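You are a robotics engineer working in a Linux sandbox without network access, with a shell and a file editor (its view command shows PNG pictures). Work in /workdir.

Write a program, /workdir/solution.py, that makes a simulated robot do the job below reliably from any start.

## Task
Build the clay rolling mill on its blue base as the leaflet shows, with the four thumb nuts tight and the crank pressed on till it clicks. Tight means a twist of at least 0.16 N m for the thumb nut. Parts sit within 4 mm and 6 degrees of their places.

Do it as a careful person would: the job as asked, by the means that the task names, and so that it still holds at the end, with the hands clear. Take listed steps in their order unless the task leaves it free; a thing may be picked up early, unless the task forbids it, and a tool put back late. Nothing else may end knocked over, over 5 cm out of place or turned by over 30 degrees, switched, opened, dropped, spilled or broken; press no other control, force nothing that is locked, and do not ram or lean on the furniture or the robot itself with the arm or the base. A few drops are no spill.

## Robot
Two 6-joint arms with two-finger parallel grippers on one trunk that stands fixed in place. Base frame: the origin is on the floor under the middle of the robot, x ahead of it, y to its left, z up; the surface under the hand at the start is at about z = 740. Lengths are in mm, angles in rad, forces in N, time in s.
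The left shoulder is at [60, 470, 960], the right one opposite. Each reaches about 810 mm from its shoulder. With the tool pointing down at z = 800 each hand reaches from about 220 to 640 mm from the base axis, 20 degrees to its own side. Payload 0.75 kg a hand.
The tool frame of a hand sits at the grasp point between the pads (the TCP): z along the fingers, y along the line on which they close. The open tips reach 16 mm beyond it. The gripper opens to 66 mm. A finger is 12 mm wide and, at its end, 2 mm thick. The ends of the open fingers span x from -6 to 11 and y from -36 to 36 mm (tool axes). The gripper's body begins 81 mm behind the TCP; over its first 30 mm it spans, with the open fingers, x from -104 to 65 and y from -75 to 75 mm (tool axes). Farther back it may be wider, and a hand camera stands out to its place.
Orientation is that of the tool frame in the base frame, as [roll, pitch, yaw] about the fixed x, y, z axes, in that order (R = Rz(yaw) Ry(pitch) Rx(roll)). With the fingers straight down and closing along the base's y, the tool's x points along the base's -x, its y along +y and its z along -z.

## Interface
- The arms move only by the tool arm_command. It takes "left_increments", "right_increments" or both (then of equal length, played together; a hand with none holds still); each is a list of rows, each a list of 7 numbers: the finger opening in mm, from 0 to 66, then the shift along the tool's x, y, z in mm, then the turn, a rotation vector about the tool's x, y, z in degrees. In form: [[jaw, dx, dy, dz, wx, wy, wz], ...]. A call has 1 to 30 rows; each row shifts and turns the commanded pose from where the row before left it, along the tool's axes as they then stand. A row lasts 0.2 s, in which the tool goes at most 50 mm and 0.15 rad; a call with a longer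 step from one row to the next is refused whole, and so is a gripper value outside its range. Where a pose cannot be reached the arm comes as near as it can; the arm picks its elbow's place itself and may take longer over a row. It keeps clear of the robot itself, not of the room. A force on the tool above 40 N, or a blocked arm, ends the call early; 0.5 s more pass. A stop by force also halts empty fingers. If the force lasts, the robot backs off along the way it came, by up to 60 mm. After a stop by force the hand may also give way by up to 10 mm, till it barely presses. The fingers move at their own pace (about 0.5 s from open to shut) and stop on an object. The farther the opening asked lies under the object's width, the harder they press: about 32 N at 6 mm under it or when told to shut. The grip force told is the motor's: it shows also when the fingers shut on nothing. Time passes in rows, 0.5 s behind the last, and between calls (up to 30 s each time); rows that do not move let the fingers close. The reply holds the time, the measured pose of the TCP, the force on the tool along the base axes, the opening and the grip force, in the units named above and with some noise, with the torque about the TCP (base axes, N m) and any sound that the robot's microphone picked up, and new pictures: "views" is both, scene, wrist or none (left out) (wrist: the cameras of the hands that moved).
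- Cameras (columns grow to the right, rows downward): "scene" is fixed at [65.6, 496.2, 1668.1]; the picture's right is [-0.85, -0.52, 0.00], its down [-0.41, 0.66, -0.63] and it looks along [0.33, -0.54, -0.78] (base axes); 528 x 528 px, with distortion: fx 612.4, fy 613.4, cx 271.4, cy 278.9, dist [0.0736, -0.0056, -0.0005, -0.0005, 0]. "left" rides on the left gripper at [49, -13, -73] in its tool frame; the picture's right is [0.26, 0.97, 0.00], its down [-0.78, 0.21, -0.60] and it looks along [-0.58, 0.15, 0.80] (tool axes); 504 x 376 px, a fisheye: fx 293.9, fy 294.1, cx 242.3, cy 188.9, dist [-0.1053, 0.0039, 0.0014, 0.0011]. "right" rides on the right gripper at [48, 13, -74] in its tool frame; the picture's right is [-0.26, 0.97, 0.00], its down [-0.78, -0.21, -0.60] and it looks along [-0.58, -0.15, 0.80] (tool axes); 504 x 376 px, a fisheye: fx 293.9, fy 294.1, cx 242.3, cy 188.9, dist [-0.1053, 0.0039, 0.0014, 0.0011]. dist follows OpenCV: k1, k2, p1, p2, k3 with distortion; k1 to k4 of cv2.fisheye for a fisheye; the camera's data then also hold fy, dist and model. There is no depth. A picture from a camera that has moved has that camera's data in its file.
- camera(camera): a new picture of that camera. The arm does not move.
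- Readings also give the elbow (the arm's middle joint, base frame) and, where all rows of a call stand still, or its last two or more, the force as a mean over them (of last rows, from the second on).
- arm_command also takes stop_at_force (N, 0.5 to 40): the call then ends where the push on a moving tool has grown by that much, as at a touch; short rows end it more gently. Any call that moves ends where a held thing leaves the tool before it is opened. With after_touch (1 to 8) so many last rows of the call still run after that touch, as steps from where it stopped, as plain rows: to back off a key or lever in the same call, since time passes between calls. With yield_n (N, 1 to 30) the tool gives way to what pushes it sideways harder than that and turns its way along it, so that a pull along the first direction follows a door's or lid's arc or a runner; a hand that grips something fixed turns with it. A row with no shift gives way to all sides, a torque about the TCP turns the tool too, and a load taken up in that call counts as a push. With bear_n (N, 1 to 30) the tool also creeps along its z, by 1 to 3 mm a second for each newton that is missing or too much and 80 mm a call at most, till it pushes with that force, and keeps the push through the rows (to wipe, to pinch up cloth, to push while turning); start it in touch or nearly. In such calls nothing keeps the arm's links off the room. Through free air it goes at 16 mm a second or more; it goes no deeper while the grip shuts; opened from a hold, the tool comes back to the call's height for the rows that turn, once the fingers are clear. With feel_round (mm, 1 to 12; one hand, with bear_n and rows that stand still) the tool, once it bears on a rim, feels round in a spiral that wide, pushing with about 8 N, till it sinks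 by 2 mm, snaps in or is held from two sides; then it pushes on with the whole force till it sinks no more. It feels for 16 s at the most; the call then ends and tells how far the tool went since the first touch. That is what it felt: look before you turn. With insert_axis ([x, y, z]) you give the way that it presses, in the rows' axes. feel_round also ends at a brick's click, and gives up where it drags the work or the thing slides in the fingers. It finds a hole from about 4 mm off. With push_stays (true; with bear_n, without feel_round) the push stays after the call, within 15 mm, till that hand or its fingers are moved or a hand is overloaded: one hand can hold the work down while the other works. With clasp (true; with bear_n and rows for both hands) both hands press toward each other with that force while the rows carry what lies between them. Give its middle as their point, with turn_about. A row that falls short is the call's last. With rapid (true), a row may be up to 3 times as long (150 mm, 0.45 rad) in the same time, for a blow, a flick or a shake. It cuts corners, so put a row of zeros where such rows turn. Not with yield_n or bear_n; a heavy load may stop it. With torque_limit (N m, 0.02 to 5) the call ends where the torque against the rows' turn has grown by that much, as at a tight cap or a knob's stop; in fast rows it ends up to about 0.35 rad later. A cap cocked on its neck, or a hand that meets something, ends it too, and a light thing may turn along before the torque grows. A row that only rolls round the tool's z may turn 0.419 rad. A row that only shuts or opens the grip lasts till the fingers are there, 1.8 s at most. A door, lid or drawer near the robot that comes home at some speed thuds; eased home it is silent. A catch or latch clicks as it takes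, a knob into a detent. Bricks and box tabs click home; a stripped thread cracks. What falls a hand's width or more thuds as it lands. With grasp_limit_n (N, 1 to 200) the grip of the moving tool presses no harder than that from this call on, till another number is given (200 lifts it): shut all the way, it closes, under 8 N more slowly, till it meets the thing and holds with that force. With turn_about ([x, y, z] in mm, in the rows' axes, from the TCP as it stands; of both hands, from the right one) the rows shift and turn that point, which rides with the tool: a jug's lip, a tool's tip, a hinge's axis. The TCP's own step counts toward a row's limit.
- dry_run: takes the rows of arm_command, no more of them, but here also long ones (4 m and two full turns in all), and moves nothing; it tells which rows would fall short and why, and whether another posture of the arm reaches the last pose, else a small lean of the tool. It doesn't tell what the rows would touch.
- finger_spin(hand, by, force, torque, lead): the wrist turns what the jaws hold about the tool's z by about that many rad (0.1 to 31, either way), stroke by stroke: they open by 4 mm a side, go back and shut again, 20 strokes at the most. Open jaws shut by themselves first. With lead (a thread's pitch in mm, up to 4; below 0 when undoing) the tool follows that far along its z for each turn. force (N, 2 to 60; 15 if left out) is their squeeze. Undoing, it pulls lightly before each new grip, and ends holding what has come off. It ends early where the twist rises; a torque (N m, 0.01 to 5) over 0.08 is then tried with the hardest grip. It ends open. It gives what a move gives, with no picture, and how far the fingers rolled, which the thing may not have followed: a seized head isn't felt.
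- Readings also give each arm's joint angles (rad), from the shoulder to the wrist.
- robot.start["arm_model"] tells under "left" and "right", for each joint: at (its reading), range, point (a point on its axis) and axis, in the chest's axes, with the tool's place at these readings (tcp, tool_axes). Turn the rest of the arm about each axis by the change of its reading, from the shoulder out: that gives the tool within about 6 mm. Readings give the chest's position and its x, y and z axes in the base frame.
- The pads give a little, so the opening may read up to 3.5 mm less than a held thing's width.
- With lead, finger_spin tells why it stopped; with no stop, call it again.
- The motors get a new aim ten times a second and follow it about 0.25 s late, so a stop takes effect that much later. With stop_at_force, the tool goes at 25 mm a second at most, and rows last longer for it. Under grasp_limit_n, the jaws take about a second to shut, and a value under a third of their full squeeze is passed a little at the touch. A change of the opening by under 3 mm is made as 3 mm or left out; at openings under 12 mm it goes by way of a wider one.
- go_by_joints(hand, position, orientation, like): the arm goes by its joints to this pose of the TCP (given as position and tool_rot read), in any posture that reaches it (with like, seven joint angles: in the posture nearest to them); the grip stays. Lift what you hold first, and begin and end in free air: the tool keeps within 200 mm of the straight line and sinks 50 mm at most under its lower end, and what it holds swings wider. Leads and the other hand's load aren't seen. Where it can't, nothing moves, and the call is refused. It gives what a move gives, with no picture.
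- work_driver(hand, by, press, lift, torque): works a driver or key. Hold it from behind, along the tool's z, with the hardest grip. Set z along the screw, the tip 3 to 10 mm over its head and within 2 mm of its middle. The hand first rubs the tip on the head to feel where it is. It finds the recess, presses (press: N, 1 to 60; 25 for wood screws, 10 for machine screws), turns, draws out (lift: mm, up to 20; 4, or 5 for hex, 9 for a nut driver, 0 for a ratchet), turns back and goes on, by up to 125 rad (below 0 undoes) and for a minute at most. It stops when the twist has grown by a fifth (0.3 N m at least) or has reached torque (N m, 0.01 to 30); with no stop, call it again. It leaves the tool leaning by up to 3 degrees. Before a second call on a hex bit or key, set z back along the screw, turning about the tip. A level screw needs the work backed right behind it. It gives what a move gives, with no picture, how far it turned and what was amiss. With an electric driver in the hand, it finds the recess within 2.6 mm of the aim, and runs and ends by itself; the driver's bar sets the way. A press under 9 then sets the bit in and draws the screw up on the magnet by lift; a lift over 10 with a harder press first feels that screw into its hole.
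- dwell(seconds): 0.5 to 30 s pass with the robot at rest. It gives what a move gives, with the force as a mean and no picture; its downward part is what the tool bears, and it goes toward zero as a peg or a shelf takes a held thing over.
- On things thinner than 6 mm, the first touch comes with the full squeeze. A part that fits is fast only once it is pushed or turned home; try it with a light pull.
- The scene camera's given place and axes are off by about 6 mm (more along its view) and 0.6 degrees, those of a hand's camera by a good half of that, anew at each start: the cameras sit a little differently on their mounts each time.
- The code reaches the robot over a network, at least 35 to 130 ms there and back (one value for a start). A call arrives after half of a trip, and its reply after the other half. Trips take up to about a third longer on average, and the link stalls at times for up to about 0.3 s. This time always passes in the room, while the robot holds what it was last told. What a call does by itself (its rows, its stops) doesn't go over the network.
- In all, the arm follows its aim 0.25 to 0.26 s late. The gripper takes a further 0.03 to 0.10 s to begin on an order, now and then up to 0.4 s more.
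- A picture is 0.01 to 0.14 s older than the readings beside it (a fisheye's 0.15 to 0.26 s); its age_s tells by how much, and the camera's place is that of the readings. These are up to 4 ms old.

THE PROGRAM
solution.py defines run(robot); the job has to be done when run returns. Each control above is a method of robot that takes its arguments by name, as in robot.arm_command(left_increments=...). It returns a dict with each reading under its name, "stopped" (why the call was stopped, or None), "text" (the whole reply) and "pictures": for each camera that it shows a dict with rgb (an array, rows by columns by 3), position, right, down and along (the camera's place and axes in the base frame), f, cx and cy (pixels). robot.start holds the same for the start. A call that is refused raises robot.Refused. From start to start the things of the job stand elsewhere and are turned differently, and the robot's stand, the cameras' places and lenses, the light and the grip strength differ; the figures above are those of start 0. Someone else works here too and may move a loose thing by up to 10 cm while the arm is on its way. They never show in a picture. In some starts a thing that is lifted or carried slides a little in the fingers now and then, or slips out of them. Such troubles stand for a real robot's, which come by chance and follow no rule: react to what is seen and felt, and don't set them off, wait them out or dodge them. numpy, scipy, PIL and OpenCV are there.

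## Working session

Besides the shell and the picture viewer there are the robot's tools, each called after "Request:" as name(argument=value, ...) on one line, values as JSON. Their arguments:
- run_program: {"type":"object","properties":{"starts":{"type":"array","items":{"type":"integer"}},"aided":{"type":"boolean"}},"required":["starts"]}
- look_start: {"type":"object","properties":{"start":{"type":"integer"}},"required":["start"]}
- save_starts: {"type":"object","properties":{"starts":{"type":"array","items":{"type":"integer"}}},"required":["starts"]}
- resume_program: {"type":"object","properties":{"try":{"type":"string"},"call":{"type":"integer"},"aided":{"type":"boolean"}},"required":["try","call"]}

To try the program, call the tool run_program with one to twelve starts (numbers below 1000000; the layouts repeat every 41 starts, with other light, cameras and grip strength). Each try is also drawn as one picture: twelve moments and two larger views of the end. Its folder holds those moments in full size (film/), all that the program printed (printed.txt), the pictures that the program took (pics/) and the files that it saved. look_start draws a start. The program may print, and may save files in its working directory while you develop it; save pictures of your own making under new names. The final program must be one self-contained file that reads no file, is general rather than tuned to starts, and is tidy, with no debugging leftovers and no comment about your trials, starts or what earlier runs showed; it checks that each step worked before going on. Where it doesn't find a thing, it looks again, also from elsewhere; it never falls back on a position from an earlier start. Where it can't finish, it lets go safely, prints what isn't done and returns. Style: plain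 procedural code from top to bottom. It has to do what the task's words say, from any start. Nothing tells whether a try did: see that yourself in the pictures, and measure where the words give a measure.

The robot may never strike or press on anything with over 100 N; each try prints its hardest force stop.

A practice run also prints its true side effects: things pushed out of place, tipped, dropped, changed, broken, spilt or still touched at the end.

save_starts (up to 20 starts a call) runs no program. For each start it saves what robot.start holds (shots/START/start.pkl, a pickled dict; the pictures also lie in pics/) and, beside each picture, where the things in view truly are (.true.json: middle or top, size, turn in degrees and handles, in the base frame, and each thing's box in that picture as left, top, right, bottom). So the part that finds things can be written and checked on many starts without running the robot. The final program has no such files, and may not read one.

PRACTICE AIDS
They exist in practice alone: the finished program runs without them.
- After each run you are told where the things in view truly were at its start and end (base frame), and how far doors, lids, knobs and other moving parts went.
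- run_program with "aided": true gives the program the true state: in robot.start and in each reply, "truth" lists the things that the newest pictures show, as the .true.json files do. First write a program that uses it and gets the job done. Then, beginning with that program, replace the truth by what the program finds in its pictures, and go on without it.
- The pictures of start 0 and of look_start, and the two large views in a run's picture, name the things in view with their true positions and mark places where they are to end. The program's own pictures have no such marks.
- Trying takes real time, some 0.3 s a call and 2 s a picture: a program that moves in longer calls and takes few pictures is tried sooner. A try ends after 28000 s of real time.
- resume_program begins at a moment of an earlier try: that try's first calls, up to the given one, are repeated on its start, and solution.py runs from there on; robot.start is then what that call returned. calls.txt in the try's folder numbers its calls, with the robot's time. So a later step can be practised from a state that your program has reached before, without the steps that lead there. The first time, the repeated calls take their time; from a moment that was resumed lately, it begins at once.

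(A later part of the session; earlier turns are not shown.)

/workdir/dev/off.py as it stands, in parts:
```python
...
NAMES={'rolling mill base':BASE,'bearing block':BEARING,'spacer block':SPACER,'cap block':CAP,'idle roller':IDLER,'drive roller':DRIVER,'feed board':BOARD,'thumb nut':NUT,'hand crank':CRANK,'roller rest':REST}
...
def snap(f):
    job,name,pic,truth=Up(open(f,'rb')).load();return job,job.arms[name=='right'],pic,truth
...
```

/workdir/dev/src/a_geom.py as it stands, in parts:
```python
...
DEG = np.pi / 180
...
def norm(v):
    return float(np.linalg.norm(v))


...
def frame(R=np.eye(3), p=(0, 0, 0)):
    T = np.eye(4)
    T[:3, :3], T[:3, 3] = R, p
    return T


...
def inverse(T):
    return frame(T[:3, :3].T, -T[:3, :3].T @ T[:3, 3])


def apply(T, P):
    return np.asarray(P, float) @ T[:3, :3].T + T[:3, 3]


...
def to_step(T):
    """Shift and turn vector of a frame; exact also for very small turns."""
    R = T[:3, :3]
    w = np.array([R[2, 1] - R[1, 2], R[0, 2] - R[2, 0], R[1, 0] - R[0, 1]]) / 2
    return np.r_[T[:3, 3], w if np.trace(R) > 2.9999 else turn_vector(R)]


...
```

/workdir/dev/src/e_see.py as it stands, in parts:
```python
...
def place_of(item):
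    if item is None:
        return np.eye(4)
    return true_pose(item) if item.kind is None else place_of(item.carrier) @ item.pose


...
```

Request:
run_program(starts=[5,6,7,8,9,10,11,12], aided=true)

```text
start 5: the program ran to its end; ended at 1289 s after 838 calls; force stops 0; side effects: none; picture: runs/035_start5/film.png
truly, at the start (base frame, mm): bearing block middle [438.0, 186.0, 755.0], turned -103.0 degrees; bearing block middle [438.0, -204.0, 755.0], turned -105.0 degrees; spacer block middle [437.0, 268.0, 758.0], turned 87.0 degrees; spacer block middle [598.0, -394.0, 758.0], turned -71.0 degrees; cap block middle [418.0, 366.0, 755.0], turned 157.0 degrees; cap block middle [336.0, -249.0, 755.0], turned -8.0 degrees; idle roller middle [532.0, 205.0, 762.0], turned -179.0 degrees; drive roller middle [602.0, 196.0, 762.0], turned -180.0 degrees; feed board middle [580.0, -169.0, 775.0], turned 27.0 degrees; feed board middle [570.0, -294.0, 775.0], turned -89.0 degrees; thumb nut middle [412.0, -46.0, 749.0], turned 79.0 degrees; thumb nut middle [369.0, 24.0, 749.0], turned 42.0 degrees; thumb nut middle [344.0, 85.0, 749.0], turned -152.0 degrees; thumb nut middle [351.0, -135.0, 749.0], turned 52.0 degrees; hand crank middle [449.0, -303.0, 751.0], turned -18.0 degrees; rolling mill base middle [520.0, 0.0, 803.0], turned -90.0 degrees
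truly, at the end (base frame, mm): bearing block middle [382.0, 86.0, 771.0], turned -90.0 degrees; bearing block middle [382.0, -45.0, 771.0], turned -90.0 degrees; spacer block middle [383.0, 87.0, 804.0], turned 90.0 degrees; spacer block middle [383.0, -45.0, 804.0], turned -90.0 degrees; cap block middle [383.0, 87.0, 838.0], turned 90.0 degrees; cap block middle [383.0, -46.0, 838.0], turned -90.0 degrees; idle roller middle [383.0, 20.0, 785.0], turned 180.0 degrees; drive roller middle [382.0, 13.0, 822.0], turned 180.0 degrees; feed board middle [427.0, 21.0, 782.0], turned 90.0 degrees; feed board middle [337.0, 21.0, 782.0], turned -90.0 degrees; thumb nut middle [355.0, -46.0, 862.0], turned 43.0 degrees; thumb nut middle [355.0, 86.0, 862.0], turned 11.0 degrees; thumb nut middle [409.0, 86.0, 862.0], turned -132.0 degrees; thumb nut middle [409.0, -46.0, 862.0], turned -45.0 degrees; hand crank middle [381.0, -87.0, 800.0], turned 180.0 degrees; door wall middle [395.0, -644.0, 778.0], turned 0.0 degrees

start 6: the program ran to its end; ended at 1368 s after 918 calls; force stops 0; side effects: none; picture: runs/035_start6/film.png
truly, at the start (base frame, mm): bearing block middle [347.0, 190.0, 755.0], turned 60.0 degrees; bearing block middle [372.0, -405.0, 755.0], turned 50.0 degrees; spacer block middle [374.0, 293.0, 758.0], turned -154.0 degrees; spacer block middle [499.0, -184.0, 758.0], turned 98.0 degrees; cap block middle [401.0, 405.0, 755.0], turned 76.0 degrees; cap block middle [352.0, -98.0, 755.0], turned -27.0 degrees; idle roller middle [464.0, 267.0, 762.0], turned -179.0 degrees; drive roller middle [534.0, 257.0, 762.0], turned 180.0 degrees; feed board middle [565.0, -97.0, 775.0], turned 165.0 degrees; feed board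 middle [594.0, -252.0, 775.0], turned -12.0 degrees; thumb nut middle [622.0, 67.0, 749.0], turned -4.0 degrees; thumb nut middle [298.0, 10.0, 749.0], turned -1.0 degrees; thumb nut middle [305.0, -208.0, 749.0], turned -32.0 degrees; thumb nut middle [632.0, 140.0, 749.0], turned -88.0 degrees; hand crank middle [534.0, -344.0, 751.0], turned 21.0 degrees; rolling mill base middle [470.0, 50.0, 803.0], turned -90.0 degrees
truly, at the end (base frame, mm): bearing block middle [338.0, 88.0, 771.0], turned 92.0 degrees; bearing block middle [342.0, -45.0, 771.0], turned 92.0 degrees; spacer block middle [338.0, 88.0, 804.0], turned -89.0 degrees; spacer block middle [341.0, -45.0, 804.0], turned 91.0 degrees; cap block middle [338.0, 88.0, 838.0], turned 91.0 degrees; cap block middle [342.0, -44.0, 838.0], turned -89.0 degrees; idle roller middle [340.0, 21.0, 785.0], turned -178.0 degrees; drive roller middle [340.0, 13.0, 822.0], turned -178.0 degrees; feed board middle [384.0, 23.0, 782.0], turned -88.0 degrees; feed board middle [295.0, 20.0, 782.0], turned 92.0 degrees; thumb nut middle [310.0, 87.0, 862.0], turned -89.0 degrees; thumb nut middle [368.0, -43.0, 862.0], turned -40.0 degrees; thumb nut middle [314.0, -45.0, 862.0], turned -36.0 degrees; thumb nut middle [364.0, 89.0, 862.0], turned -177.0 degrees; hand crank middle [339.0, -86.0, 800.0], turned -178.0 degrees; square window wall middle [345.0, -552.0, 778.0], turned 0.0 degrees

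start 7: the program ran to its end; ended at 1313 s after 843 calls; force stops 2, the hardest at 40 N; side effects: none; picture: runs/035_start7/film.png
truly, at the start (base frame, mm): bearing block middle [354.0, 306.0, 755.0], turned 4.0 degrees; bearing block middle [318.0, -195.0, 755.0], turned 156.0 degrees; spacer block middle [377.0, 487.0, 758.0], turned 86.0 degrees; spacer block middle [524.0, -172.0, 758.0], turned 9.0 degrees; cap block middle [353.0, 412.0, 755.0], turned -112.0 degrees; cap block middle [373.0, -30.0, 755.0], turned -171.0 degrees; idle roller middle [462.0, 396.0, 762.0], turned 175.0 degrees; drive roller middle [531.0, 379.0, 762.0], turned 174.0 degrees; feed board middle [547.0, -45.0, 775.0], turned -7.0 degrees; feed board middle [618.0, -178.0, 775.0], turned -31.0 degrees; thumb nut middle [326.0, 191.0, 749.0], turned 45.0 degrees; thumb nut middle [599.0, 94.0, 749.0], turned -74.0 degrees; thumb nut middle [586.0, 257.0, 749.0], turned 103.0 degrees; thumb nut middle [300.0, 111.0, 749.0], turned 129.0 degrees; hand crank middle [449.0, -202.0, 751.0], turned -22.0 degrees; rolling mill base middle [470.0, 150.0, 803.0], turned -90.0 degrees
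truly, at the end (base frame, mm): bearing block middle [339.0, 50.0, 771.0], turned 90.0 degrees; bearing block middle [339.0, -82.0, 771.0], turned 90.0 degrees; spacer block middle [339.0, 50.0, 804.0], turned 90.0 degrees; spacer block middle [340.0, -82.0, 804.0], turned -90.0 degrees; cap block middle [339.0, 50.0, 838.0], turned -90.0 degrees; cap block middle [340.0, -83.0, 838.0], turned 90.0 degrees; idle roller middle [339.0, -16.0, 785.0], turned 0.0 degrees; drive roller middle [339.0, -24.0, 822.0], turned -180.0 degrees; feed board middle [384.0, -17.0, 782.0], turned 89.0 degrees; feed board middle [294.0, -17.0, 782.0], turned 90.0 degrees; thumb nut middle [311.0, 49.0, 862.0], turned 22.0 degrees; thumb nut middle [366.0, -82.0, 862.0], turned -62.0 degrees; thumb nut middle [365.0, 50.0, 862.0], turned 75.0 degrees; thumb nut middle [312.0, -83.0, 862.0], turned 36.0 degrees; hand crank middle [335.0, -123.0, 801.0], turned -180.0 degrees; square window wall middle [345.0, -452.0, 778.0], turned 0.0 degrees

start 8: the program ran to its end; ended at 1309 s after 804 calls; force stops 0; side effects: none; picture: runs/035_start8/film.png
truly, at the start (base frame, mm): bearing block middle [355.0, 317.0, 755.0], turned -61.0 degrees; bearing block middle [316.0, -414.0, 755.0], turned 128.0 degrees; spacer block middle [401.0, 178.0, 758.0], turned -175.0 degrees; spacer block middle [464.0, -310.0, 758.0], turned -112.0 degrees; cap block middle [321.0, 189.0, 755.0], turned -21.0 degrees; cap block middle [345.0, -494.0, 755.0], turned 63.0 degrees; idle roller middle [466.0, 160.0, 762.0], turned -175.0 degrees; drive roller middle [537.0, 156.0, 762.0], turned -176.0 degrees; feed board middle [579.0, -230.0, 775.0], turned 125.0 degrees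; feed board middle [506.0, -417.0, 775.0], turned -48.0 degrees; thumb nut middle [360.0, -33.0, 749.0], turned -107.0 degrees; thumb nut middle [294.0, -102.0, 749.0], turned -101.0 degrees; thumb nut middle [450.0, -179.0, 749.0], turned 99.0 degrees; thumb nut middle [354.0, -120.0, 749.0], turned -120.0 degrees; hand crank middle [338.0, -320.0, 751.0], turned -34.0 degrees; rolling mill base middle [470.0, -50.0, 803.0], turned -90.0 degrees
truly, at the end (base frame, mm): bearing block middle [334.0, 49.0, 771.0], turned -89.0 degrees; bearing block middle [336.0, -84.0, 771.0], turned 91.0 degrees; spacer block middle [335.0, 48.0, 804.0], turned -89.0 degrees; spacer block middle [336.0, -84.0, 804.0], turned -89.0 degrees; cap block middle [335.0, 48.0, 838.0], turned 91.0 degrees; cap block middle [336.0, -84.0, 838.0], turned 91.0 degrees; idle roller middle [335.0, -18.0, 785.0], turned 1.0 degrees; drive roller middle [335.0, -27.0, 822.0], turned -179.0 degrees; feed board middle [380.0, -17.0, 782.0], turned -89.0 degrees; feed board middle [290.0, -18.0, 782.0], turned 91.0 degrees; thumb nut middle [361.0, 49.0, 862.0], turned -102.0 degrees; thumb nut middle [307.0, 48.0, 862.0], turned -161.0 degrees; thumb nut middle [309.0, -84.0, 862.0], turned 99.0 degrees; thumb nut middle [363.0, -83.0, 862.0], turned -146.0 degrees; hand crank middle [334.0, -126.0, 800.0], turned -180.0 degrees; painted chiminea middle [450.0, 480.0, 753.0], turned -90.0 degrees

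start 9: the program ran to its end; ended at 1242 s after 786 calls; force stops 0; side effects: none; picture: runs/035_start9/film.png
truly, at the start (base frame, mm): bearing block middle [313.0, 121.0, 755.0], turned 103.0 degrees; bearing block middle [409.0, -222.0, 755.0], turned -103.0 degrees; spacer block middle [456.0, 345.0, 758.0], turned 108.0 degrees; spacer block middle [410.0, -339.0, 758.0], turned 177.0 degrees; cap block middle [403.0, 168.0, 755.0], turned 35.0 degrees; cap block middle [340.0, 19.0, 755.0], turned 176.0 degrees; idle roller middle [509.0, 200.0, 762.0], turned 161.0 degrees; drive roller middle [571.0, 167.0, 762.0], turned 160.0 degrees; feed board middle [544.0, -204.0, 775.0], turned -26.0 degrees; feed board middle [509.0, -351.0, 775.0], turned -7.0 degrees; thumb nut middle [584.0, 7.0, 749.0], turned 93.0 degrees; thumb nut middle [337.0, -79.0, 749.0], turned 62.0 degrees; thumb nut middle [419.0, 98.0, 749.0], turned -158.0 degrees; thumb nut middle [311.0, -183.0, 749.0], turned -92.0 degrees; hand crank middle [323.0, -386.0, 751.0], turned 14.0 degrees; rolling mill base middle [470.0, -50.0, 803.0], turned -90.0 degrees
truly, at the end (base frame, mm): bearing block middle [340.0, 45.0, 771.0], turned -91.0 degrees; bearing block middle [337.0, -88.0, 771.0], turned -92.0 degrees; spacer block middle [341.0, 45.0, 804.0], turned 89.0 degrees; spacer block middle [337.0, -88.0, 804.0], turned 88.0 degrees; cap block middle [340.0, 44.0, 838.0], turned 89.0 degrees; cap block middle [337.0, -88.0, 838.0], turned 88.0 degrees; idle roller middle [339.0, -23.0, 785.0], turned -1.0 degrees; drive roller middle [338.0, -31.0, 822.0], turned 178.0 degrees; feed board middle [383.0, -23.0, 782.0], turned 89.0 degrees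; feed board middle [294.0, -21.0, 782.0], turned 89.0 degrees; thumb nut middle [313.0, 45.0, 862.0], turned -17.0 degrees; thumb nut middle [310.0, -87.0, 862.0], turned 46.0 degrees; thumb nut middle [367.0, 44.0, 862.0], turned 179.0 degrees; thumb nut middle [364.0, -88.0, 862.0], turned -96.0 degrees; hand crank middle [333.0, -130.0, 800.0], turned 178.0 degrees; painted chiminea middle [450.0, 480.0, 753.0], turned -90.0 degrees

start 10: the program ran to its end; ended at 981 s after 761 calls; force stops 1, the hardest at 40 N; side effects: none; picture: runs/035_start10/film.png
truly, at the start (base frame, mm): bearing block middle [316.0, 196.0, 755.0], turned -90.0 degrees; bearing block middle [310.0, -336.0, 755.0], turned 156.0 degrees; spacer block middle [361.0, 271.0, 758.0], turned -95.0 degrees; spacer block middle [623.0, -304.0, 758.0], turned 134.0 degrees; cap block middle [419.0, 406.0, 755.0], turned -108.0 degrees; cap block middle [464.0, -108.0, 755.0], turned 137.0 degrees; idle roller middle [473.0, 252.0, 762.0], turned -146.0 degrees; drive roller middle [537.0, 282.0, 762.0], turned -147.0 degrees; feed board middle [581.0, -135.0, 775.0], turned -89.0 degrees; feed board middle [467.0, -213.0, 775.0], turned 174.0 degrees; thumb nut middle [348.0, -14.0, 749.0], turned 180.0 degrees; thumb nut middle [387.0, 195.0, 749.0], turned -7.0 degrees; thumb nut middle [330.0, -66.0, 749.0], turned 56.0 degrees; thumb nut middle [588.0, 159.0, 749.0], turned 5.0 degrees; hand crank middle [529.0, -313.0, 751.0], turned -29.0 degrees; rolling mill base middle [470.0, 50.0, 803.0], turned -90.0 degrees
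truly, at the end (base frame, mm): bearing block middle [334.0, 86.0, 771.0], turned -88.0 degrees; bearing block middle [338.0, -46.0, 771.0], turned 91.0 degrees; spacer block middle [361.0, 271.0, 758.0], turned -95.0 degrees; spacer block middle [623.0, -304.0, 758.0], turned 134.0 degrees; cap block middle [419.0, 406.0, 755.0], turned -108.0 degrees; cap block middle [464.0, -108.0, 755.0], turned 137.0 degrees; idle roller middle [452.0, 225.0, 762.0], turned -147.0 degrees; drive roller middle [509.0, 265.0, 762.0], turned -147.0 degrees; feed board middle [581.0, -135.0, 775.0], turned -89.0 degrees; feed board middle [467.0, -213.0, 775.0], turned 174.0 degrees; thumb nut middle [318.0, -140.0, 749.0], turned 169.0 degrees; thumb nut middle [387.0, 195.0, 749.0], turned -7.0 degrees; thumb nut middle [378.0, -142.0, 749.0], turned 44.0 degrees; thumb nut middle [588.0, 159.0, 749.0], turned 5.0 degrees; hand crank middle [529.0, -313.0, 751.0], turned -29.0 degrees; square window wall middle [345.0, -552.0, 778.0], turned 0.0 degrees
Not finished: the fingers missed the idle roller

start 11: the program ran to its end; ended at 1368 s after 864 calls; force stops 0; side effects: none; picture: runs/035_start11/film.png
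truly, at the start (base frame, mm): bearing block middle [392.0, 216.0, 755.0], turned -91.0 degrees; bearing block middle [329.0, -172.0, 755.0], turned -105.0 degrees; spacer block middle [586.0, 106.0, 758.0], turned -3.0 degrees; spacer block middle [447.0, -226.0, 758.0], turned 138.0 degrees; cap block middle [354.0, 306.0, 755.0], turned 51.0 degrees; cap block middle [427.0, -151.0, 755.0], turned -80.0 degrees; idle roller middle [494.0, 310.0, 762.0], turned 166.0 degrees; drive roller middle [559.0, 283.0, 762.0], turned 165.0 degrees; feed board middle [546.0, -130.0, 775.0], turned -155.0 degrees; feed board middle [583.0, -283.0, 775.0], turned -169.0 degrees; thumb nut middle [352.0, -12.0, 749.0], turned 50.0 degrees; thumb nut middle [352.0, 149.0, 749.0], turned -81.0 degrees; thumb nut middle [303.0, 102.0, 749.0], turned -166.0 degrees; thumb nut middle [329.0, -273.0, 749.0], turned 59.0 degrees; hand crank middle [450.0, -346.0, 751.0], turned -23.0 degrees; rolling mill base middle [470.0, 50.0, 803.0], turned -90.0 degrees
truly, at the end (base frame, mm): bearing block middle [331.0, -109.0, 771.0], turned -92.0 degrees; bearing block middle [335.0, 24.0, 771.0], turned 88.0 degrees; spacer block middle [335.0, 24.0, 804.0], turned 88.0 degrees; spacer block middle [330.0, -109.0, 804.0], turned 88.0 degrees; cap block middle [335.0, 24.0, 838.0], turned 88.0 degrees; cap block middle [331.0, -110.0, 838.0], turned -92.0 degrees; idle roller middle [332.0, -43.0, 785.0], turned -2.0 degrees; drive roller middle [332.0, -51.0, 822.0], turned 178.0 degrees; feed board middle [377.0, -45.0, 782.0], turned -92.0 degrees; feed board middle [288.0, -42.0, 782.0], turned -92.0 degrees; thumb nut middle [303.0, -108.0, 862.0], turned 35.0 degrees; thumb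 nut middle [361.0, 22.0, 862.0], turned -53.0 degrees; thumb nut middle [307.0, 24.0, 862.0], turned 23.0 degrees; thumb nut middle [357.0, -110.0, 862.0], turned 53.0 degrees; hand crank middle [324.0, -150.0, 800.0], turned 178.0 degrees; square window wall middle [345.0, -552.0, 778.0], turned 0.0 degrees

start 12: the program ran to its end; ended at 1378 s after 872 calls; force stops 1, the hardest at 40 N; side effects: none; picture: runs/035_start12/film.png
truly, at the start (base frame, mm): bearing block middle [615.0, 297.0, 755.0], turned -9.0 degrees; bearing block middle [341.0, -204.0, 755.0], turned -58.0 degrees; spacer block middle [328.0, 114.0, 758.0], turned 90.0 degrees; spacer block middle [477.0, -305.0, 758.0], turned -21.0 degrees; cap block middle [312.0, 216.0, 755.0], turned 91.0 degrees; cap block middle [306.0, -103.0, 755.0], turned 151.0 degrees; idle roller middle [461.0, 265.0, 762.0], turned -179.0 degrees; drive roller middle [531.0, 255.0, 762.0], turned 179.0 degrees; feed board middle [572.0, -117.0, 775.0], turned 133.0 degrees; feed board middle [628.0, -265.0, 775.0], turned 125.0 degrees; thumb nut middle [331.0, 374.0, 749.0], turned 134.0 degrees; thumb nut middle [323.0, 166.0, 749.0], turned 55.0 degrees; thumb nut middle [381.0, -126.0, 749.0], turned -24.0 degrees; thumb nut middle [298.0, -289.0, 749.0], turned 101.0 degrees; hand crank middle [392.0, -336.0, 751.0], turned 23.0 degrees; rolling mill base middle [470.0, 50.0, 803.0], turned -90.0 degrees
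truly, at the end (base frame, mm): bearing block middle [335.0, 104.0, 771.0], turned 90.0 degrees; bearing block middle [336.0, -28.0, 771.0], turned -90.0 degrees; spacer block middle [336.0, 104.0, 804.0], turned 90.0 degrees; spacer block middle [336.0, -29.0, 804.0], turned -90.0 degrees; cap block middle [336.0, 104.0, 838.0], turned 90.0 degrees; cap block middle [336.0, -29.0, 838.0], turned 90.0 degrees; idle roller middle [336.0, 39.0, 785.0], turned 0.0 degrees; drive roller middle [335.0, 29.0, 822.0], turned 180.0 degrees; feed board middle [380.0, 38.0, 782.0], turned 90.0 degrees; feed board middle [290.0, 37.0, 782.0], turned -90.0 degrees; thumb nut middle [362.0, 103.0, 862.0], turned 74.0 degrees; thumb nut middle [308.0, 104.0, 862.0], turned 121.0 degrees; thumb nut middle [362.0, -29.0, 862.0], turned -28.0 degrees; thumb nut middle [308.0, -28.0, 862.0], turned 113.0 degrees; hand crank middle [332.0, -70.0, 800.0], turned 180.0 degrees; square window wall middle [345.0, -552.0, 778.0], turned 0.0 degrees
```

```bash
cd /workdir; for s in 5 6 7 8 9 10 11 12; do echo == $s; grep -E 'TROUBLE|FORGET|!!|END|UNSEEN|seen False' runs/035_start$s/out.txt | cut -c1-170 | head -16; done
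```

```text
== 5
[ 832]         !! arm_command stopped: None | heard: snap
[ 837]   SEATED crank seen False [0. 0. 0. 0. 0. 0.]
[ 838] END clock 1289 real 912
== 6
[ 884]     look r gap6.9  HELD UNSEEN [24.2 20.  22.9]
[ 912]         !! arm_command stopped: None | heard: snap
[ 917]   SEATED crank seen False [0. 0. 0. 0. 0. 0.]
[ 918] END clock 1368 real 953
== 7
[  41]         FORGET cap#145@[372. -26. 740.]
[  41]       TROUBLE the cap is not where it was
[ 123]     !! arm_command stopped: stopped in row 4 (right hand): the force on the tool passed its limit at 40 N (the reading | stops so far: 1, the hardest at 40 N
[ 124]     !! arm_command stopped: stopped in row 4 (right hand): the force on the tool passed its limit at 40 N (the reading | stops so far: 2, the hardest at 40 N
[ 837]         !! arm_command stopped: None | heard: snap / stops so far: 2, the hardest at 40 N
[ 842]   SEATED crank seen False [0. 0. 0. 0. 0. 0.]
[ 843] END clock 1313 real 931
== 8
[ 798]         !! arm_command stopped: None | heard: snap
[ 803]   SEATED crank seen False [0. 0. 0. 0. 0. 0.]
[ 804] END clock 1309 real 953
== 9
[ 432]       FORGET thumb nut#86@[419. 102. 740.]
[ 432]     TROUBLE the thumb nut is not where it was
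[ 780]         !! arm_command stopped: None | heard: snap
[ 785]   SEATED crank seen False [0. 0. 0. 0. 0. 0.]
[ 786] END clock 1242 real 897
== 10
[ 131]     look l gap19.0 bas99:0.8/0.8/s0.8 thu106:1.0/1.0/s1.2 HELD UNSEEN [-5.8  0.  30.8]
[ 132]     look l gap19.0 bas99:0.8/0.7/s0.8 thu106:1.0/1.0/s1.4 HELD UNSEEN [-5.8  0.  30.8]
[ 134]       look l gap19.0 bas99:0.9/0.9/s1.5 HELD UNSEEN [-5.8  0.  30.8]
[ 135]       look l gap19.0 bas99:0.9/0.9/s1.3 HELD UNSEEN [-5.8  0.  30.8]
[ 139]       look l gap19.0 bas99:0.9/0.9/s1.0 HELD UNSEEN [-5.8  0.  30.8]
[ 140]       look l gap19.0 bas99:0.9/0.9/s0.8 HELD UNSEEN [-5.8  0.  30.8]
[ 153]       look l gap19.0 bas99:0.9/0.9/s0.6 HELD UNSEEN [-5.8  0.  30.8]
[ 154]       look l gap19.0 bas99:0.9/0.9/s0.5 HELD UNSEEN [-5.8  0.  30.8]
[ 169]       look l gap19.0 bas99:0.9/0.9/s0.5 HELD UNSEEN [-5.8  0.  30.8]
[ 170]       look l gap19.0 bas99:0.9/0.9/s0.6 HELD UNSEEN [-5.8  0.  30.8]
[ 183]       look l gap19.0 bas99:0.9/0.9/s1.0 HELD UNSEEN [-5.8  0.  30.8]
[ 184]       look l gap19.0 bas99:1.0/0.9/s0.8 HELD UNSEEN [-5.8  0.  30.8]
[ 197]       look l gap19.0 bas99:1.0/0.9/s0.5 HELD UNSEEN [-5.8  0.  30.8]
[ 198]       look l gap19.0 bas99:0.9/0.9/s0.5 HELD UNSEEN [-5.8  0.  30.8]
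[ 210]       look l gap19.0 bas99:1.0/0.9/s0.8 HELD UNSEEN [-5.8  0.  30.8]
[ 211]       look l gap19.0 bas99:0.9/0.9/s0.7 HELD UNSEEN [-5.8  0.  30.8]
== 11
[ 100]     TROUBLE the bearing block is not where it was
[ 102]       FORGET bearing block#80@[397. 222. 740.]
[ 102]     TROUBLE the bearing block is not where it was
[ 634]       FORGET idle roller#215@[ 701. -256.  755.]
[ 858]         !! arm_command stopped: None | heard: snap
[ 863]   SEATED crank seen False [0. 0. 0. 0. 0. 0.]
[ 864] END clock 1368 real 947
== 12
[  66]       FORGET idle roller#141@[689. 147. 760.]
[ 415]         FORGET idle roller#183@[725. -39. 761.]
[ 866]         !! arm_command stopped: stopped in row 2 (right hand): the force on the tool passed its limit at 40 N (the reading | heard: snap / stops so far: 1, the har
[ 871]   SEATED crank seen False [0. 0. 0. 0. 0. 0.]
[ 872] END clock 1378 real 960
```

View /workdir/runs/035_start10/film.png

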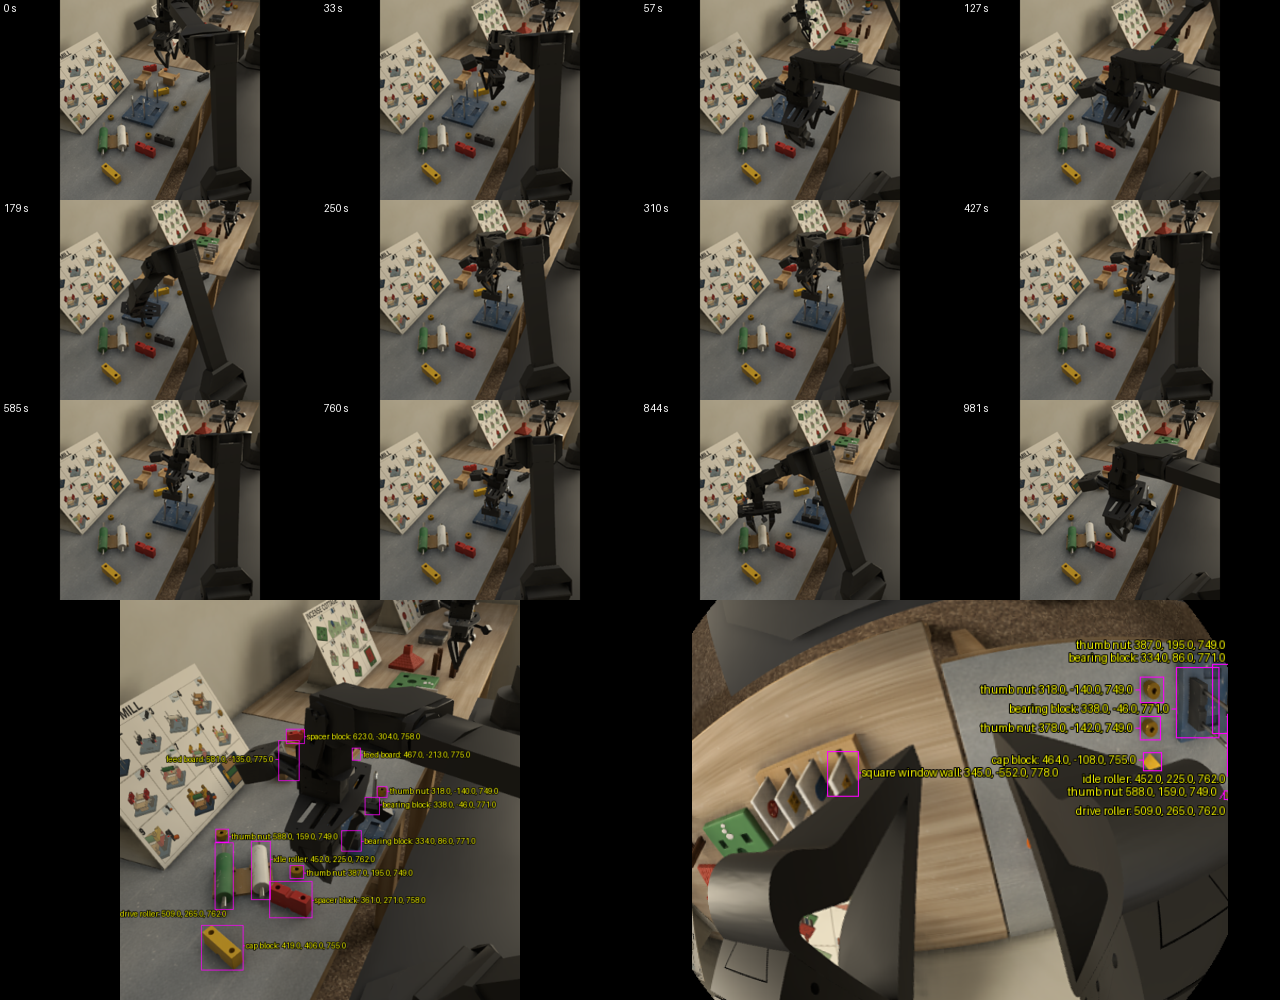

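```bash
cd /workdir && grep -n -E 'TROUBLE|take |FORGET|!!|SEATED' runs/035_start10/out.txt | cut -c1-170; awk 'NR>=72 && NR<=100' runs/035_start10/out.txt | cut -c1-170; ls runs/035_start10/v*.jpg | tail -40 | tr '\n' ' '
```

```text
5:[  39]     take thumb nut#114@[350. -15. 740.] way(right c0.4 lean0 at[ 0.   0.  20.5] jaw39)
22:[  65]     take thumb nut#104@[333. -66. 740.] way(right c0.0 lean0 at[ 0.   0.  20.5] jaw39)
55:[ 119]   take bearing block#102@[317. 198. 740.] way(left c2.2 lean-10 at[ 0.  0. 31.] jaw34)
97:[ 217]       TROUBLE the bearing block does not go in
107:[ 226]   take bearing block#102@[319. 196. 740.] way(left c2.1 lean10 at[ 0.  0. 31.] jaw34)
149:[ 318]       TROUBLE the bearing block does not go in
159:[ 327]   take bearing block#102@[321. 189. 740.] way(left c2.1 lean10 at[ 0.  0. 31.] jaw34)
201:[ 414]       TROUBLE the bearing block does not go in
211:[ 422]   take bearing block#102@[321. 184. 740.] way(left c2.1 lean10 at[ 0.  0. 31.] jaw34)
253:[ 535]       TROUBLE the bearing block does not go in
263:[ 543]   take bearing block#102@[321. 178. 740.] way(left c2.1 lean10 at[ 0.  0. 31.] jaw34)
297:[ 619]   SEATED bearing block seen True [-0.4  0.1  0.2  0.3  0.   0.7]
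300:[ 619]   take bearing block#155@[ 310. -337.  740.] way(right c2.2 lean-10 at[ 0.  0. 31.] jaw34)
318:[ 644]           !! arm_command stopped: stopped in row 1 (right hand): the force on the tool passed its limit at 40 N (the reading | stops so far: 1, the hardest at 
322:[ 648]   SEATED bearing block seen True [ 0.3  0.1  0.1  0.   0.  -0.1]
325:[ 648]   take idle roller#112@[475. 254. 762.] way(left c1.3 lean0 at[ 0.  0. 12.] jaw46)
332:[ 659]     TROUBLE the fingers missed the idle roller
335:[ 659]   take idle roller#112@[475. 254. 762.] way(left c1.3 lean0 at[ 0.  0. 12.] jaw46)
342:[ 670]     TROUBLE the fingers missed the idle roller
345:[ 670]   take idle roller#112@[475. 254. 762.] way(left c1.3 lean0 at[ 0.  0. 12.] jaw46)
352:[ 681]     TROUBLE the fingers missed the idle roller
355:[ 681]   take idle roller#112@[473. 250. 762.] way(left c1.3 lean0 at[ 0.  0. 12.] jaw46)
362:[ 695]     TROUBLE the fingers missed the idle roller
365:[ 695]   take idle roller#112@[469. 247. 762.] way(left c1.3 lean0 at[ 0.  0. 12.] jaw46)
372:[ 706]     TROUBLE the fingers missed the idle roller
375:[ 706]   take idle roller#112@[467. 244. 762.] way(left c1.3 lean0 at[ 0.  0. 12.] jaw46)
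382:[ 715]     TROUBLE the fingers missed the idle roller
385:[ 715]   take idle roller#112@[466. 243. 762.] way(left c1.3 lean0 at[ 0.  0. 12.] jaw46)
392:[ 724]     TROUBLE the fingers missed the idle roller
395:[ 724]   take idle roller#112@[464. 240. 762.] way(left c1.3 lean0 at[ 0.  0. 12.] jaw46)
402:[ 741]     TROUBLE the fingers missed the idle roller
405:[ 741]   take idle roller#112@[463. 238. 762.] way(left c1.3 lean0 at[ 0.  0. 12.] jaw46)
412:[ 752]     TROUBLE the fingers missed the idle roller
415:[ 752]   take idle roller#112@[460. 234. 762.] way(left c1.3 lean0 at[ 0.  0. 12.] jaw46)
422:[ 760]     TROUBLE the fingers missed the idle roller
[ 152]       settle [-0.2 -0.8  1.1] [-0.6 -0.   0.1] F [-10.5  14.4  -2.9]
[ 153]       look l gap19.0 bas99:0.9/0.9/s0.6 HELD UNSEEN [-5.8  0.  30.8]
[ 154]       look l gap19.0 bas99:0.9/0.9/s0.5 HELD UNSEEN [-5.8  0.  30.8]
[ 162]       settle [0.1 0.4 0.3] [-0.7  0.1  0. ] F [-0.5 -0.3 -7.2]
[ 165]       feed [335.7  86.7 883.5] miss [ -1.3   3.4 -11.6] [ 1.4  0.4 -0.3] F [ 7.1 -7.9 23.7]
[ 168]       settle [-0.2 -0.3 -2.3] [-0.3  0.2 -0. ] F [-5.6  7.3  0.4]
[ 169]       look l gap19.0 bas99:0.9/0.9/s0.5 HELD UNSEEN [-5.8  0.  30.8]
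[ 170]       look l gap19.0 bas99:0.9/0.9/s0.6 HELD UNSEEN [-5.8  0.  30.8]
[ 178]       settle [ 0.1 -0.2 -2.6] [-0.5 -0.   0.1] F [-0.3  1.6 -8.1]
[ 181]       feed [335.7  87.9 883.5] miss [ 3.6  2.6 -6. ] [ 0.9 -0.5  0.2] F [-5.7  0.  17.9]
[ 182]       settle [-0.7  0.4 -0.7] [ 0.1 -0.2 -0.1] F [  0.8  -0.4 -10.4]
[ 183]       look l gap19.0 bas99:0.9/0.9/s1.0 HELD UNSEEN [-5.8  0.  30.8]
[ 184]       look l gap19.0 bas99:1.0/0.9/s0.8 HELD UNSEEN [-5.8  0.  30.8]
[ 192]       settle [-0.6  0.3  0.2] [-0.3  0.1  0.1] F [ 13.  -17.7  -0.7]
[ 195]       feed [335.5  84.7 883.5] miss [ -3.4   1.6 -12.1] [ 1.4  1.1 -0.3] F [11.  -7.5 26. ]
[ 196]       settle [0.1 0.1 1.7] [-0.1  0.   0.1] F [-12.6  15.2  -2.4]
[ 197]       look l gap19.0 bas99:1.0/0.9/s0.5 HELD UNSEEN [-5.8  0.  30.8]
[ 198]       look l gap19.0 bas99:0.9/0.9/s0.5 HELD UNSEEN [-5.8  0.  30.8]
[ 204]       settle [-0.  -0.4  0.2] [-0.7  0.1  0.1] F [ 7.1 -7.7 -4.2]
[ 207]       feed [334.   86.1 883.5] miss [ -1.5   2.  -11.8] [ 1.3  0.5 -0.3] F [  8.5 -11.6  28.2]
[ 209]       settle [-0.4 -0.4  0.1] [-0.4  0.2 -0. ] F [ 3.5 -2.9 -6. ]
[ 210]       look l gap19.0 bas99:1.0/0.9/s0.8 HELD UNSEEN [-5.8  0.  30.8]
[ 211]       look l gap19.0 bas99:0.9/0.9/s0.7 HELD UNSEEN [-5.8  0.  30.8]
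[ 213]       settle [-0.2 -0.1 -0.2] [-0.2  0.2  0.1] F [-5.6  6.3  1.8]
[ 216]       feed [336.9  86.1 883.5] miss [ -2.3   1.7 -11.8] [1.3 0.7 0. ] F [ 7.5 -4.7 22.4]
[ 217]       TROUBLE the bearing block does not go in
[ 217] set_down left [317.8 198.1 739.9]
[ 219]   look l gap19.0 bas99:0.8/0.7/s0.7 thu106:0.6/0.9/s0.6 HELD UNSEEN [-5.8  0.  30.8]
[ 220]   look l gap19.0 bas99:0.8/0.7/s0.4 thu106:0.9/1.0/s0.7 HELD UNSEEN [-5.8  0.  30.8]
runs/035_start10/v0543.jpg runs/035_start10/v0545.jpg runs/035_start10/v0547.jpg runs/035_start10/v0559.jpg runs/035_start10/v0560.jpg runs/035_start10/v0562.jpg runs/035_start10/v0563.jpg runs/035_start10/v0565.jpg runs/035_start10/v0566.jpg runs/035_start10/v0580.jpg runs/035_start10/v0581.jpg runs/035_start10/v0596.jpg runs/035_start10/v0597.jpg runs/035_start10/v0619.jpg runs/035_start10/v0622.jpg runs/035_start10/v0624.jpg runs/035_start10/v0630.jpg runs/035_start10/v0632.jpg runs/035_start10/v0635.jpg runs/035_start10/v0648.jpg runs/035_start10/v0651.jpg runs/035_start10/v0653.jpg runs/035_start10/v0661.jpg runs/035_start10/v0663.jpg runs/035_start10/v0672.jpg runs/035_start10/v0674.jpg runs/035_start10/v0683.jpg runs/035_start10/v0685.jpg runs/035_start10/v0697.jpg runs/035_start10/v0699.jpg runs/035_start10/v0708.jpg runs/035_start10/v0710.jpg runs/035_start10/v0717.jpg runs/035_start10/v0719.jpg runs/035_start10/v0726.jpg runs/035_start10/v0728.jpg runs/035_start10/v0743.jpg runs/035_start10/v0745.jpg runs/035_start10/v0754.jpg runs/035_start10/v0756.jpg 
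```

```bash
cd /workdir && cat dev/mont.py; cat dev/q1.py; tail -32 runs/035_start10/out.txt | cut -c1-170
```

```text
import cv2,numpy as np,sys
# usage: mont.py scale cols flip files...
sc=float(sys.argv[1]);cols=int(sys.argv[2]);flip=int(sys.argv[3])
ims=[]
for f in sys.argv[4:]:
    i=cv2.imread(f)
    if flip: i=i[::-1,::-1]
    i=cv2.resize(i,None,fx=sc,fy=sc,interpolation=cv2.INTER_CUBIC)
    cv2.putText(i,f.split('/')[-1][:-4],(5,18),0,0.6,(0,255,255),2)
    ims.append(i)
H=max(i.shape[0] for i in ims);W=max(i.shape[1] for i in ims)
ims=[cv2.copyMakeBorder(i,0,H-i.shape[0],0,W-i.shape[1],0) for i in ims]
while len(ims)%cols: ims.append(ims[0]*0)
cv2.imwrite('/workdir/pics/m.png',np.vstack([np.hstack(ims[i:i+cols]) for i in range(0,len(ims),cols)]))
from off import *
import sys
for f in sys.argv[1:]:
    job,arm,pic,truth=snap(f)
    view=study(job,arm,pic)
    print(f)
    for t in truth:
        if t['name'] in NAMES:
            k=NAMES[t['name']];c=np.array(t['centre'])
            near=min([x for x in job.things if x.kind is k],key=lambda x:norm(apply(place_of(x),k.middle)-c),default=None)
            if near is not None and norm(c[:2]-spot(job.base)[:2])<120:
                print('  ',t['name'],c,t['yaw'],'est-true',apply(place_of(near),k.middle)-c,round((heading(place_of(near))/DEG-t['yaw'])%180-90,1), {a:b for a,b in t.items() if a not in('name','centre','yaw','box')} if 0 else '')
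print(truth[0])
[ 724] CHECKPOINT fill_seat clock 928 real 641
[ 724] fill_seat seat:idle roller[ 0.  0. 46.]
[ 724]   take idle roller#112@[464. 240. 762.] way(left c1.3 lean0 at[ 0.  0. 12.] jaw46)
[ 726]     look l gap45.9 dri110:0.9/0.9/s4.3 idl112:1.0/1.0/s6.0 thu106:1.0/0.9/s4.2
[ 728]     look l gap45.9 dri110:0.9/1.0/s2.8 idl112:1.0/1.0/s4.5 thu106:0.9/0.9/s2.9
[ 731]     settle [-0.6 -0.1 -0.4] [ 0.2 -0.1 -0.3] F [-0.2 -0.6 -8.6]
[ 738]     settle [0.9 0.1 0.1] [-0.3 -0.   0.3] F [14.7 -9.6 -6.9]
[ 739]     grip l 0 gap 0.0 force 25.9
[ 740]     grip l 46 gap 46.2 force 0.1
[ 741]     TROUBLE the fingers missed the idle roller
[ 741] CHECKPOINT fill_seat clock 949 real 650
[ 741] fill_seat seat:idle roller[ 0.  0. 46.]
[ 741]   take idle roller#112@[463. 238. 762.] way(left c1.3 lean0 at[ 0.  0. 12.] jaw46)
[ 743]     look l gap46.2 dri110:0.9/0.9/s1.0 idl112:1.0/0.9/s1.3 thu106:1.0/0.9/s1.3
[ 745]     look l gap46.2 dri110:0.9/0.9/s0.9 idl112:1.0/0.9/s1.2 thu106:0.9/1.0/s1.0
[ 747]     settle [-0.1  0.7  1.4] [ 0.  -0.1 -0.1] F [11.1 -7.7 -7.2]
[ 749]     settle [-0.3  0.3  0.6] [0.1 0.1 0.2] F [-4.5  2.2  4. ]
[ 750]     grip l 0 gap 0.0 force 24.0
[ 751]     grip l 46 gap 45.6 force 0.1
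[ 752]     TROUBLE the fingers missed the idle roller
[ 752] CHECKPOINT fill_seat clock 964 real 658
[ 752] fill_seat seat:idle roller[ 0.  0. 46.]
[ 752]   take idle roller#112@[460. 234. 762.] way(left c1.3 lean0 at[ 0.  0. 12.] jaw46)
[ 754]     look l gap45.6 idl112:1.0/1.0/s1.1 thu106:0.8/0.9/s0.8
[ 756]     look l gap45.6 idl112:1.0/0.9/s1.5 thu106:0.9/0.9/s1.0
[ 756]     settle [0.8 0.  1. ] [-0.2 -0.4  0.4] F [ 1.8 -1.5  5.7]
[ 757]     settle [0.  0.8 0.6] [ 0.  -0.2 -0.2] F [ 2.3 -1.8  4.1]
[ 758]     grip l 0 gap 0.0 force 25.8
[ 759]     grip l 46 gap 46.2 force 0.1
[ 760]     TROUBLE the fingers missed the idle roller
[ 760] finish
[ 761] END clock 980 real 667
```

```bash
cd /workdir && python3 dev/mont.py 0.85 2 0 runs/035_start10/v0{124,131,140,653}.jpg 2>&1 | tail -1 || true; ls runs/035_start10/v01*.jpg | tr '\n' ' '; sed -n 55,72p runs/035_start10/out.txt | cut -c1-150;  sed -n 325,333p runs/035_start10/out.txt | cut -c1-150
```

```text
runs/035_start10/v0115.jpg runs/035_start10/v0117.jpg runs/035_start10/v0121.jpg runs/035_start10/v0123.jpg runs/035_start10/v0131.jpg runs/035_start10/v0132.jpg runs/035_start10/v0134.jpg runs/035_start10/v0135.jpg runs/035_start10/v0139.jpg runs/035_start10/v0140.jpg runs/035_start10/v0153.jpg runs/035_start10/v0154.jpg runs/035_start10/v0169.jpg runs/035_start10/v0170.jpg runs/035_start10/v0183.jpg runs/035_start10/v0184.jpg runs/035_start10/v0197.jpg runs/035_start10/v0198.jpg [ 119]   take bearing block#102@[317. 198. 740.] way(left c2.2 lean-10 at[ 0.  0. 31.] jaw34)
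[ 121]     look l gap33.5 bas99:0.9/0.9/s0.6 spa100:1.0/1.0/s1.2 bea102:1.0/0.9/s4.0 thu106:0.9/1.0/s0.4
[ 123]     look l gap33.5 bea102:1.0/1.0/s5.0 thu106:1.0/1.0/s1.4
[ 127]     settle [-0.6  1.4 -1.6] [ 0.9  0.1 -0.1] F [10.5 -9.5 -6. ]
[ 128]     settle [ 0.4 -0.7 -0.3] [-0.   0.1  0.1] F [ 1.7 -1.5  6.2]
[ 129]     grip l 0 gap 19.0 force 33.1
[ 131]     look l gap19.0 bas99:0.8/0.8/s0.8 thu106:1.0/1.0/s1.2 HELD UNSEEN [-5.8  0.  30.8]
[ 132]     look l gap19.0 bas99:0.8/0.7/s0.8 thu106:1.0/1.0/s1.4 HELD UNSEEN [-5.8  0.  30.8]
[ 132]     CHECKPOINT fit_part clock 239 real 207
[ 132]     fit_part left seat:bearing block[ 0.  66.2 16. ]
[ 134]       look l gap19.0 bas99:0.9/0.9/s1.5 HELD UNSEEN [-5.8  0.  30.8]
[ 135]       look l gap19.0 bas99:0.9/0.9/s1.3 HELD UNSEEN [-5.8  0.  30.8]
[ 138]       settle [-0.5  0.2 -0.1] [ 0.2 -0.1 -0.1] F [ 13.3 -17.4  -1.9]
[ 139]       look l gap19.0 bas99:0.9/0.9/s1.0 HELD UNSEEN [-5.8  0.  30.8]
[ 140]       look l gap19.0 bas99:0.9/0.9/s0.8 HELD UNSEEN [-5.8  0.  30.8]
[ 146]       settle [-0.3 -0.1 -0.1] [-0.  0. -0.] F [ 2.3 -3.1 -7.3]
[ 149]       feed [335.6  86.9 883.5] miss [ -0.4   3.7 -11.9] [ 1.7  0.7 -0.3] F [ 10.5 -17.3  25.9]
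[ 152]       settle [-0.2 -0.8  1.1] [-0.6 -0.   0.1] F [-10.5  14.4  -2.9]
[ 648]   take idle roller#112@[475. 254. 762.] way(left c1.3 lean0 at[ 0.  0. 12.] jaw46)
[ 651]     look l gap46.1 dri110:0.9/1.0/s1.7 idl112:1.0/0.9/s2.2 thu106:1.0/1.0/s1.8
[ 653]     look l gap46.1 dri110:0.9/0.9/s1.4 idl112:1.0/1.0/s2.3 thu106:1.0/1.0/s1.3
[ 655]     settle [-0.   0.2  1.6] [-0.1 -0.2 -0.1] F [ 2.4 -2.2 -7.5]
[ 656]     settle [-0.1 -0.1  0.8] [ 0.  -0.3 -0.1] F [ 2.2 -2.   5.3]
[ 657]     grip l 0 gap 25.0 force 32.7
[ 658]     grip l 46 gap 45.9 force 0.1
[ 659]     TROUBLE the fingers missed the idle roller
[ 659] CHECKPOINT fill_seat clock 837 real 586
```

```bash
cd /workdir && python3 dev/mont.py 0.85 2 0 runs/035_start10/v0{123,131,140,653}.jpg; cd dev; OMP_NUM_THREADS=1 python3 - <<'EOF'
from off import *
for f in ('0123','0131','0140','0653'):
    job,arm,pic,truth=snap(f'/workdir/runs/035_start10/s{f}.pkl')
    print(f,'mount',to_step(arm.mount)[:3],'err',(arm.errors[:10]/DEG).round(1),arm.errors[10:22].round(2))
    for t in truth:
        if t['name'] in('bearing block','idle roller','thumb nut'):
            k=NAMES[t['name']];c=np.array(t['centre'])
            near=min([x for x in job.things if x.kind is k],key=lambda x:norm(apply(place_of(x),k.middle)-c),default=None)
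            print('  ',t['name'],c,apply(place_of(near),k.middle)-c)
given=frame(np.array([pic["right"], pic["down"], pic["along"]]).T, pic["position"])
print(to_step(inverse(arm.read)@given))
print(to_step(inverse(inverse(arm.read)@given)@arm.mount)/[1,1,1,DEG,DEG,DEG])
EOF
```

```text
0123 mount [ 48.06 -12.37 -84.25] err [ 1.1  0.2  0.  -3.   0.2  0.8 -0.  -0.1 -0.4  0.5] [-1.2   3.65 -1.82 -0.    0.   -5.9   5.45 10.45  0.   -0.    1.34 -0.03]
   bearing block [316. 196. 755.] [1.63 1.88 0.39]
   bearing block [ 310. -336.  755.] [ 1.94 -1.34  0.36]
   idle roller [473. 252. 762.] [2.57 1.86 0.26]
   thumb nut [ 318. -140.  749.] [2.08 0.68 0.47]
   thumb nut [387. 195. 749.] [1.66 1.52 0.29]
   thumb nut [ 378. -142.  749.] [1.9  0.39 0.36]
   thumb nut [588. 159. 749.] [2.87 1.   0.26]
0131 mount [ 48.06 -12.37 -84.25] err [ 1.1  0.2 -0.  -3.   0.1  0.8 -0.  -0.1 -0.4  0.5] [-1.14  3.64 -1.5  -0.    0.   -5.9   5.48 10.57  0.   -0.    1.2   0.14]
   bearing block [315. 193. 786.] [ 1.57  5.57 -0.  ]
   bearing block [ 310. -336.  755.] [ 1.97 -1.31  0.36]
   idle roller [473. 252. 762.] [2.62 1.85 0.22]
   thumb nut [ 318. -140.  749.] [2.14 0.71 0.47]
   thumb nut [387. 195. 749.] [1.72 1.5  0.3 ]
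   thumb nut [ 378. -142.  749.] [1.95 0.41 0.36]
   thumb nut [588. 159. 749.] [2.92 1.   0.25]
0140 mount [ 48.06 -12.37 -84.25] err [ 1.1  0.3 -0.1 -3.   0.1  0.7 -0.  -0.1 -0.4  0.4] [-1.04  4.09 -0.89 -0.    0.   -5.8   5.43 10.91  0.   -0.    1.04  0.14]
   bearing block [335.  81. 886.] [1.62 6.01 1.05]
   bearing block [ 310. -336.  755.] [ 2.16 -1.2   0.37]
   idle roller [473. 252. 762.] [2.56 2.   0.31]
   thumb nut [ 318. -140.  749.] [2.21 0.85 0.46]
   thumb nut [387. 195. 749.] [1.74 1.62 0.33]
   thumb nut [ 378. -142.  749.] [2.14 0.39 0.36]
   thumb nut [588. 159. 749.] [3.04 1.24 0.24]
0653 mount [ 48.06 -12.37 -84.25] err [ 0.8 -0.1  0.1 -3.   0.   0.7  0.  -0.1 -0.   0.3] [-0.03  6.78  0.67 -0.    0.   -5.76  5.04 12.56 -0.   -0.    1.47  1.01]
   bearing block [334.  86. 771.] [0.28 1.94 1.26]
   bearing block [338. -46. 771.] [-0.6   1.65  1.13]
   idle roller [473. 252. 762.] [2.21 2.21 0.18]
   thumb nut [ 318. -140.  749.] [0.03 1.03 0.56]
   thumb nut [387. 195. 749.] [ 1.22  2.36 -0.05]
   thumb nut [ 378. -142.  749.] [ 0.24 -0.02  0.  ]
   thumb nut [588. 159. 749.] [ 2.65  0.61 -0.13]
[ 49.9  -13.71 -72.36  -0.54  -0.42   1.27]
[ 0.83  8.78 -8.29 -0.07  0.03  0.1 ]
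```

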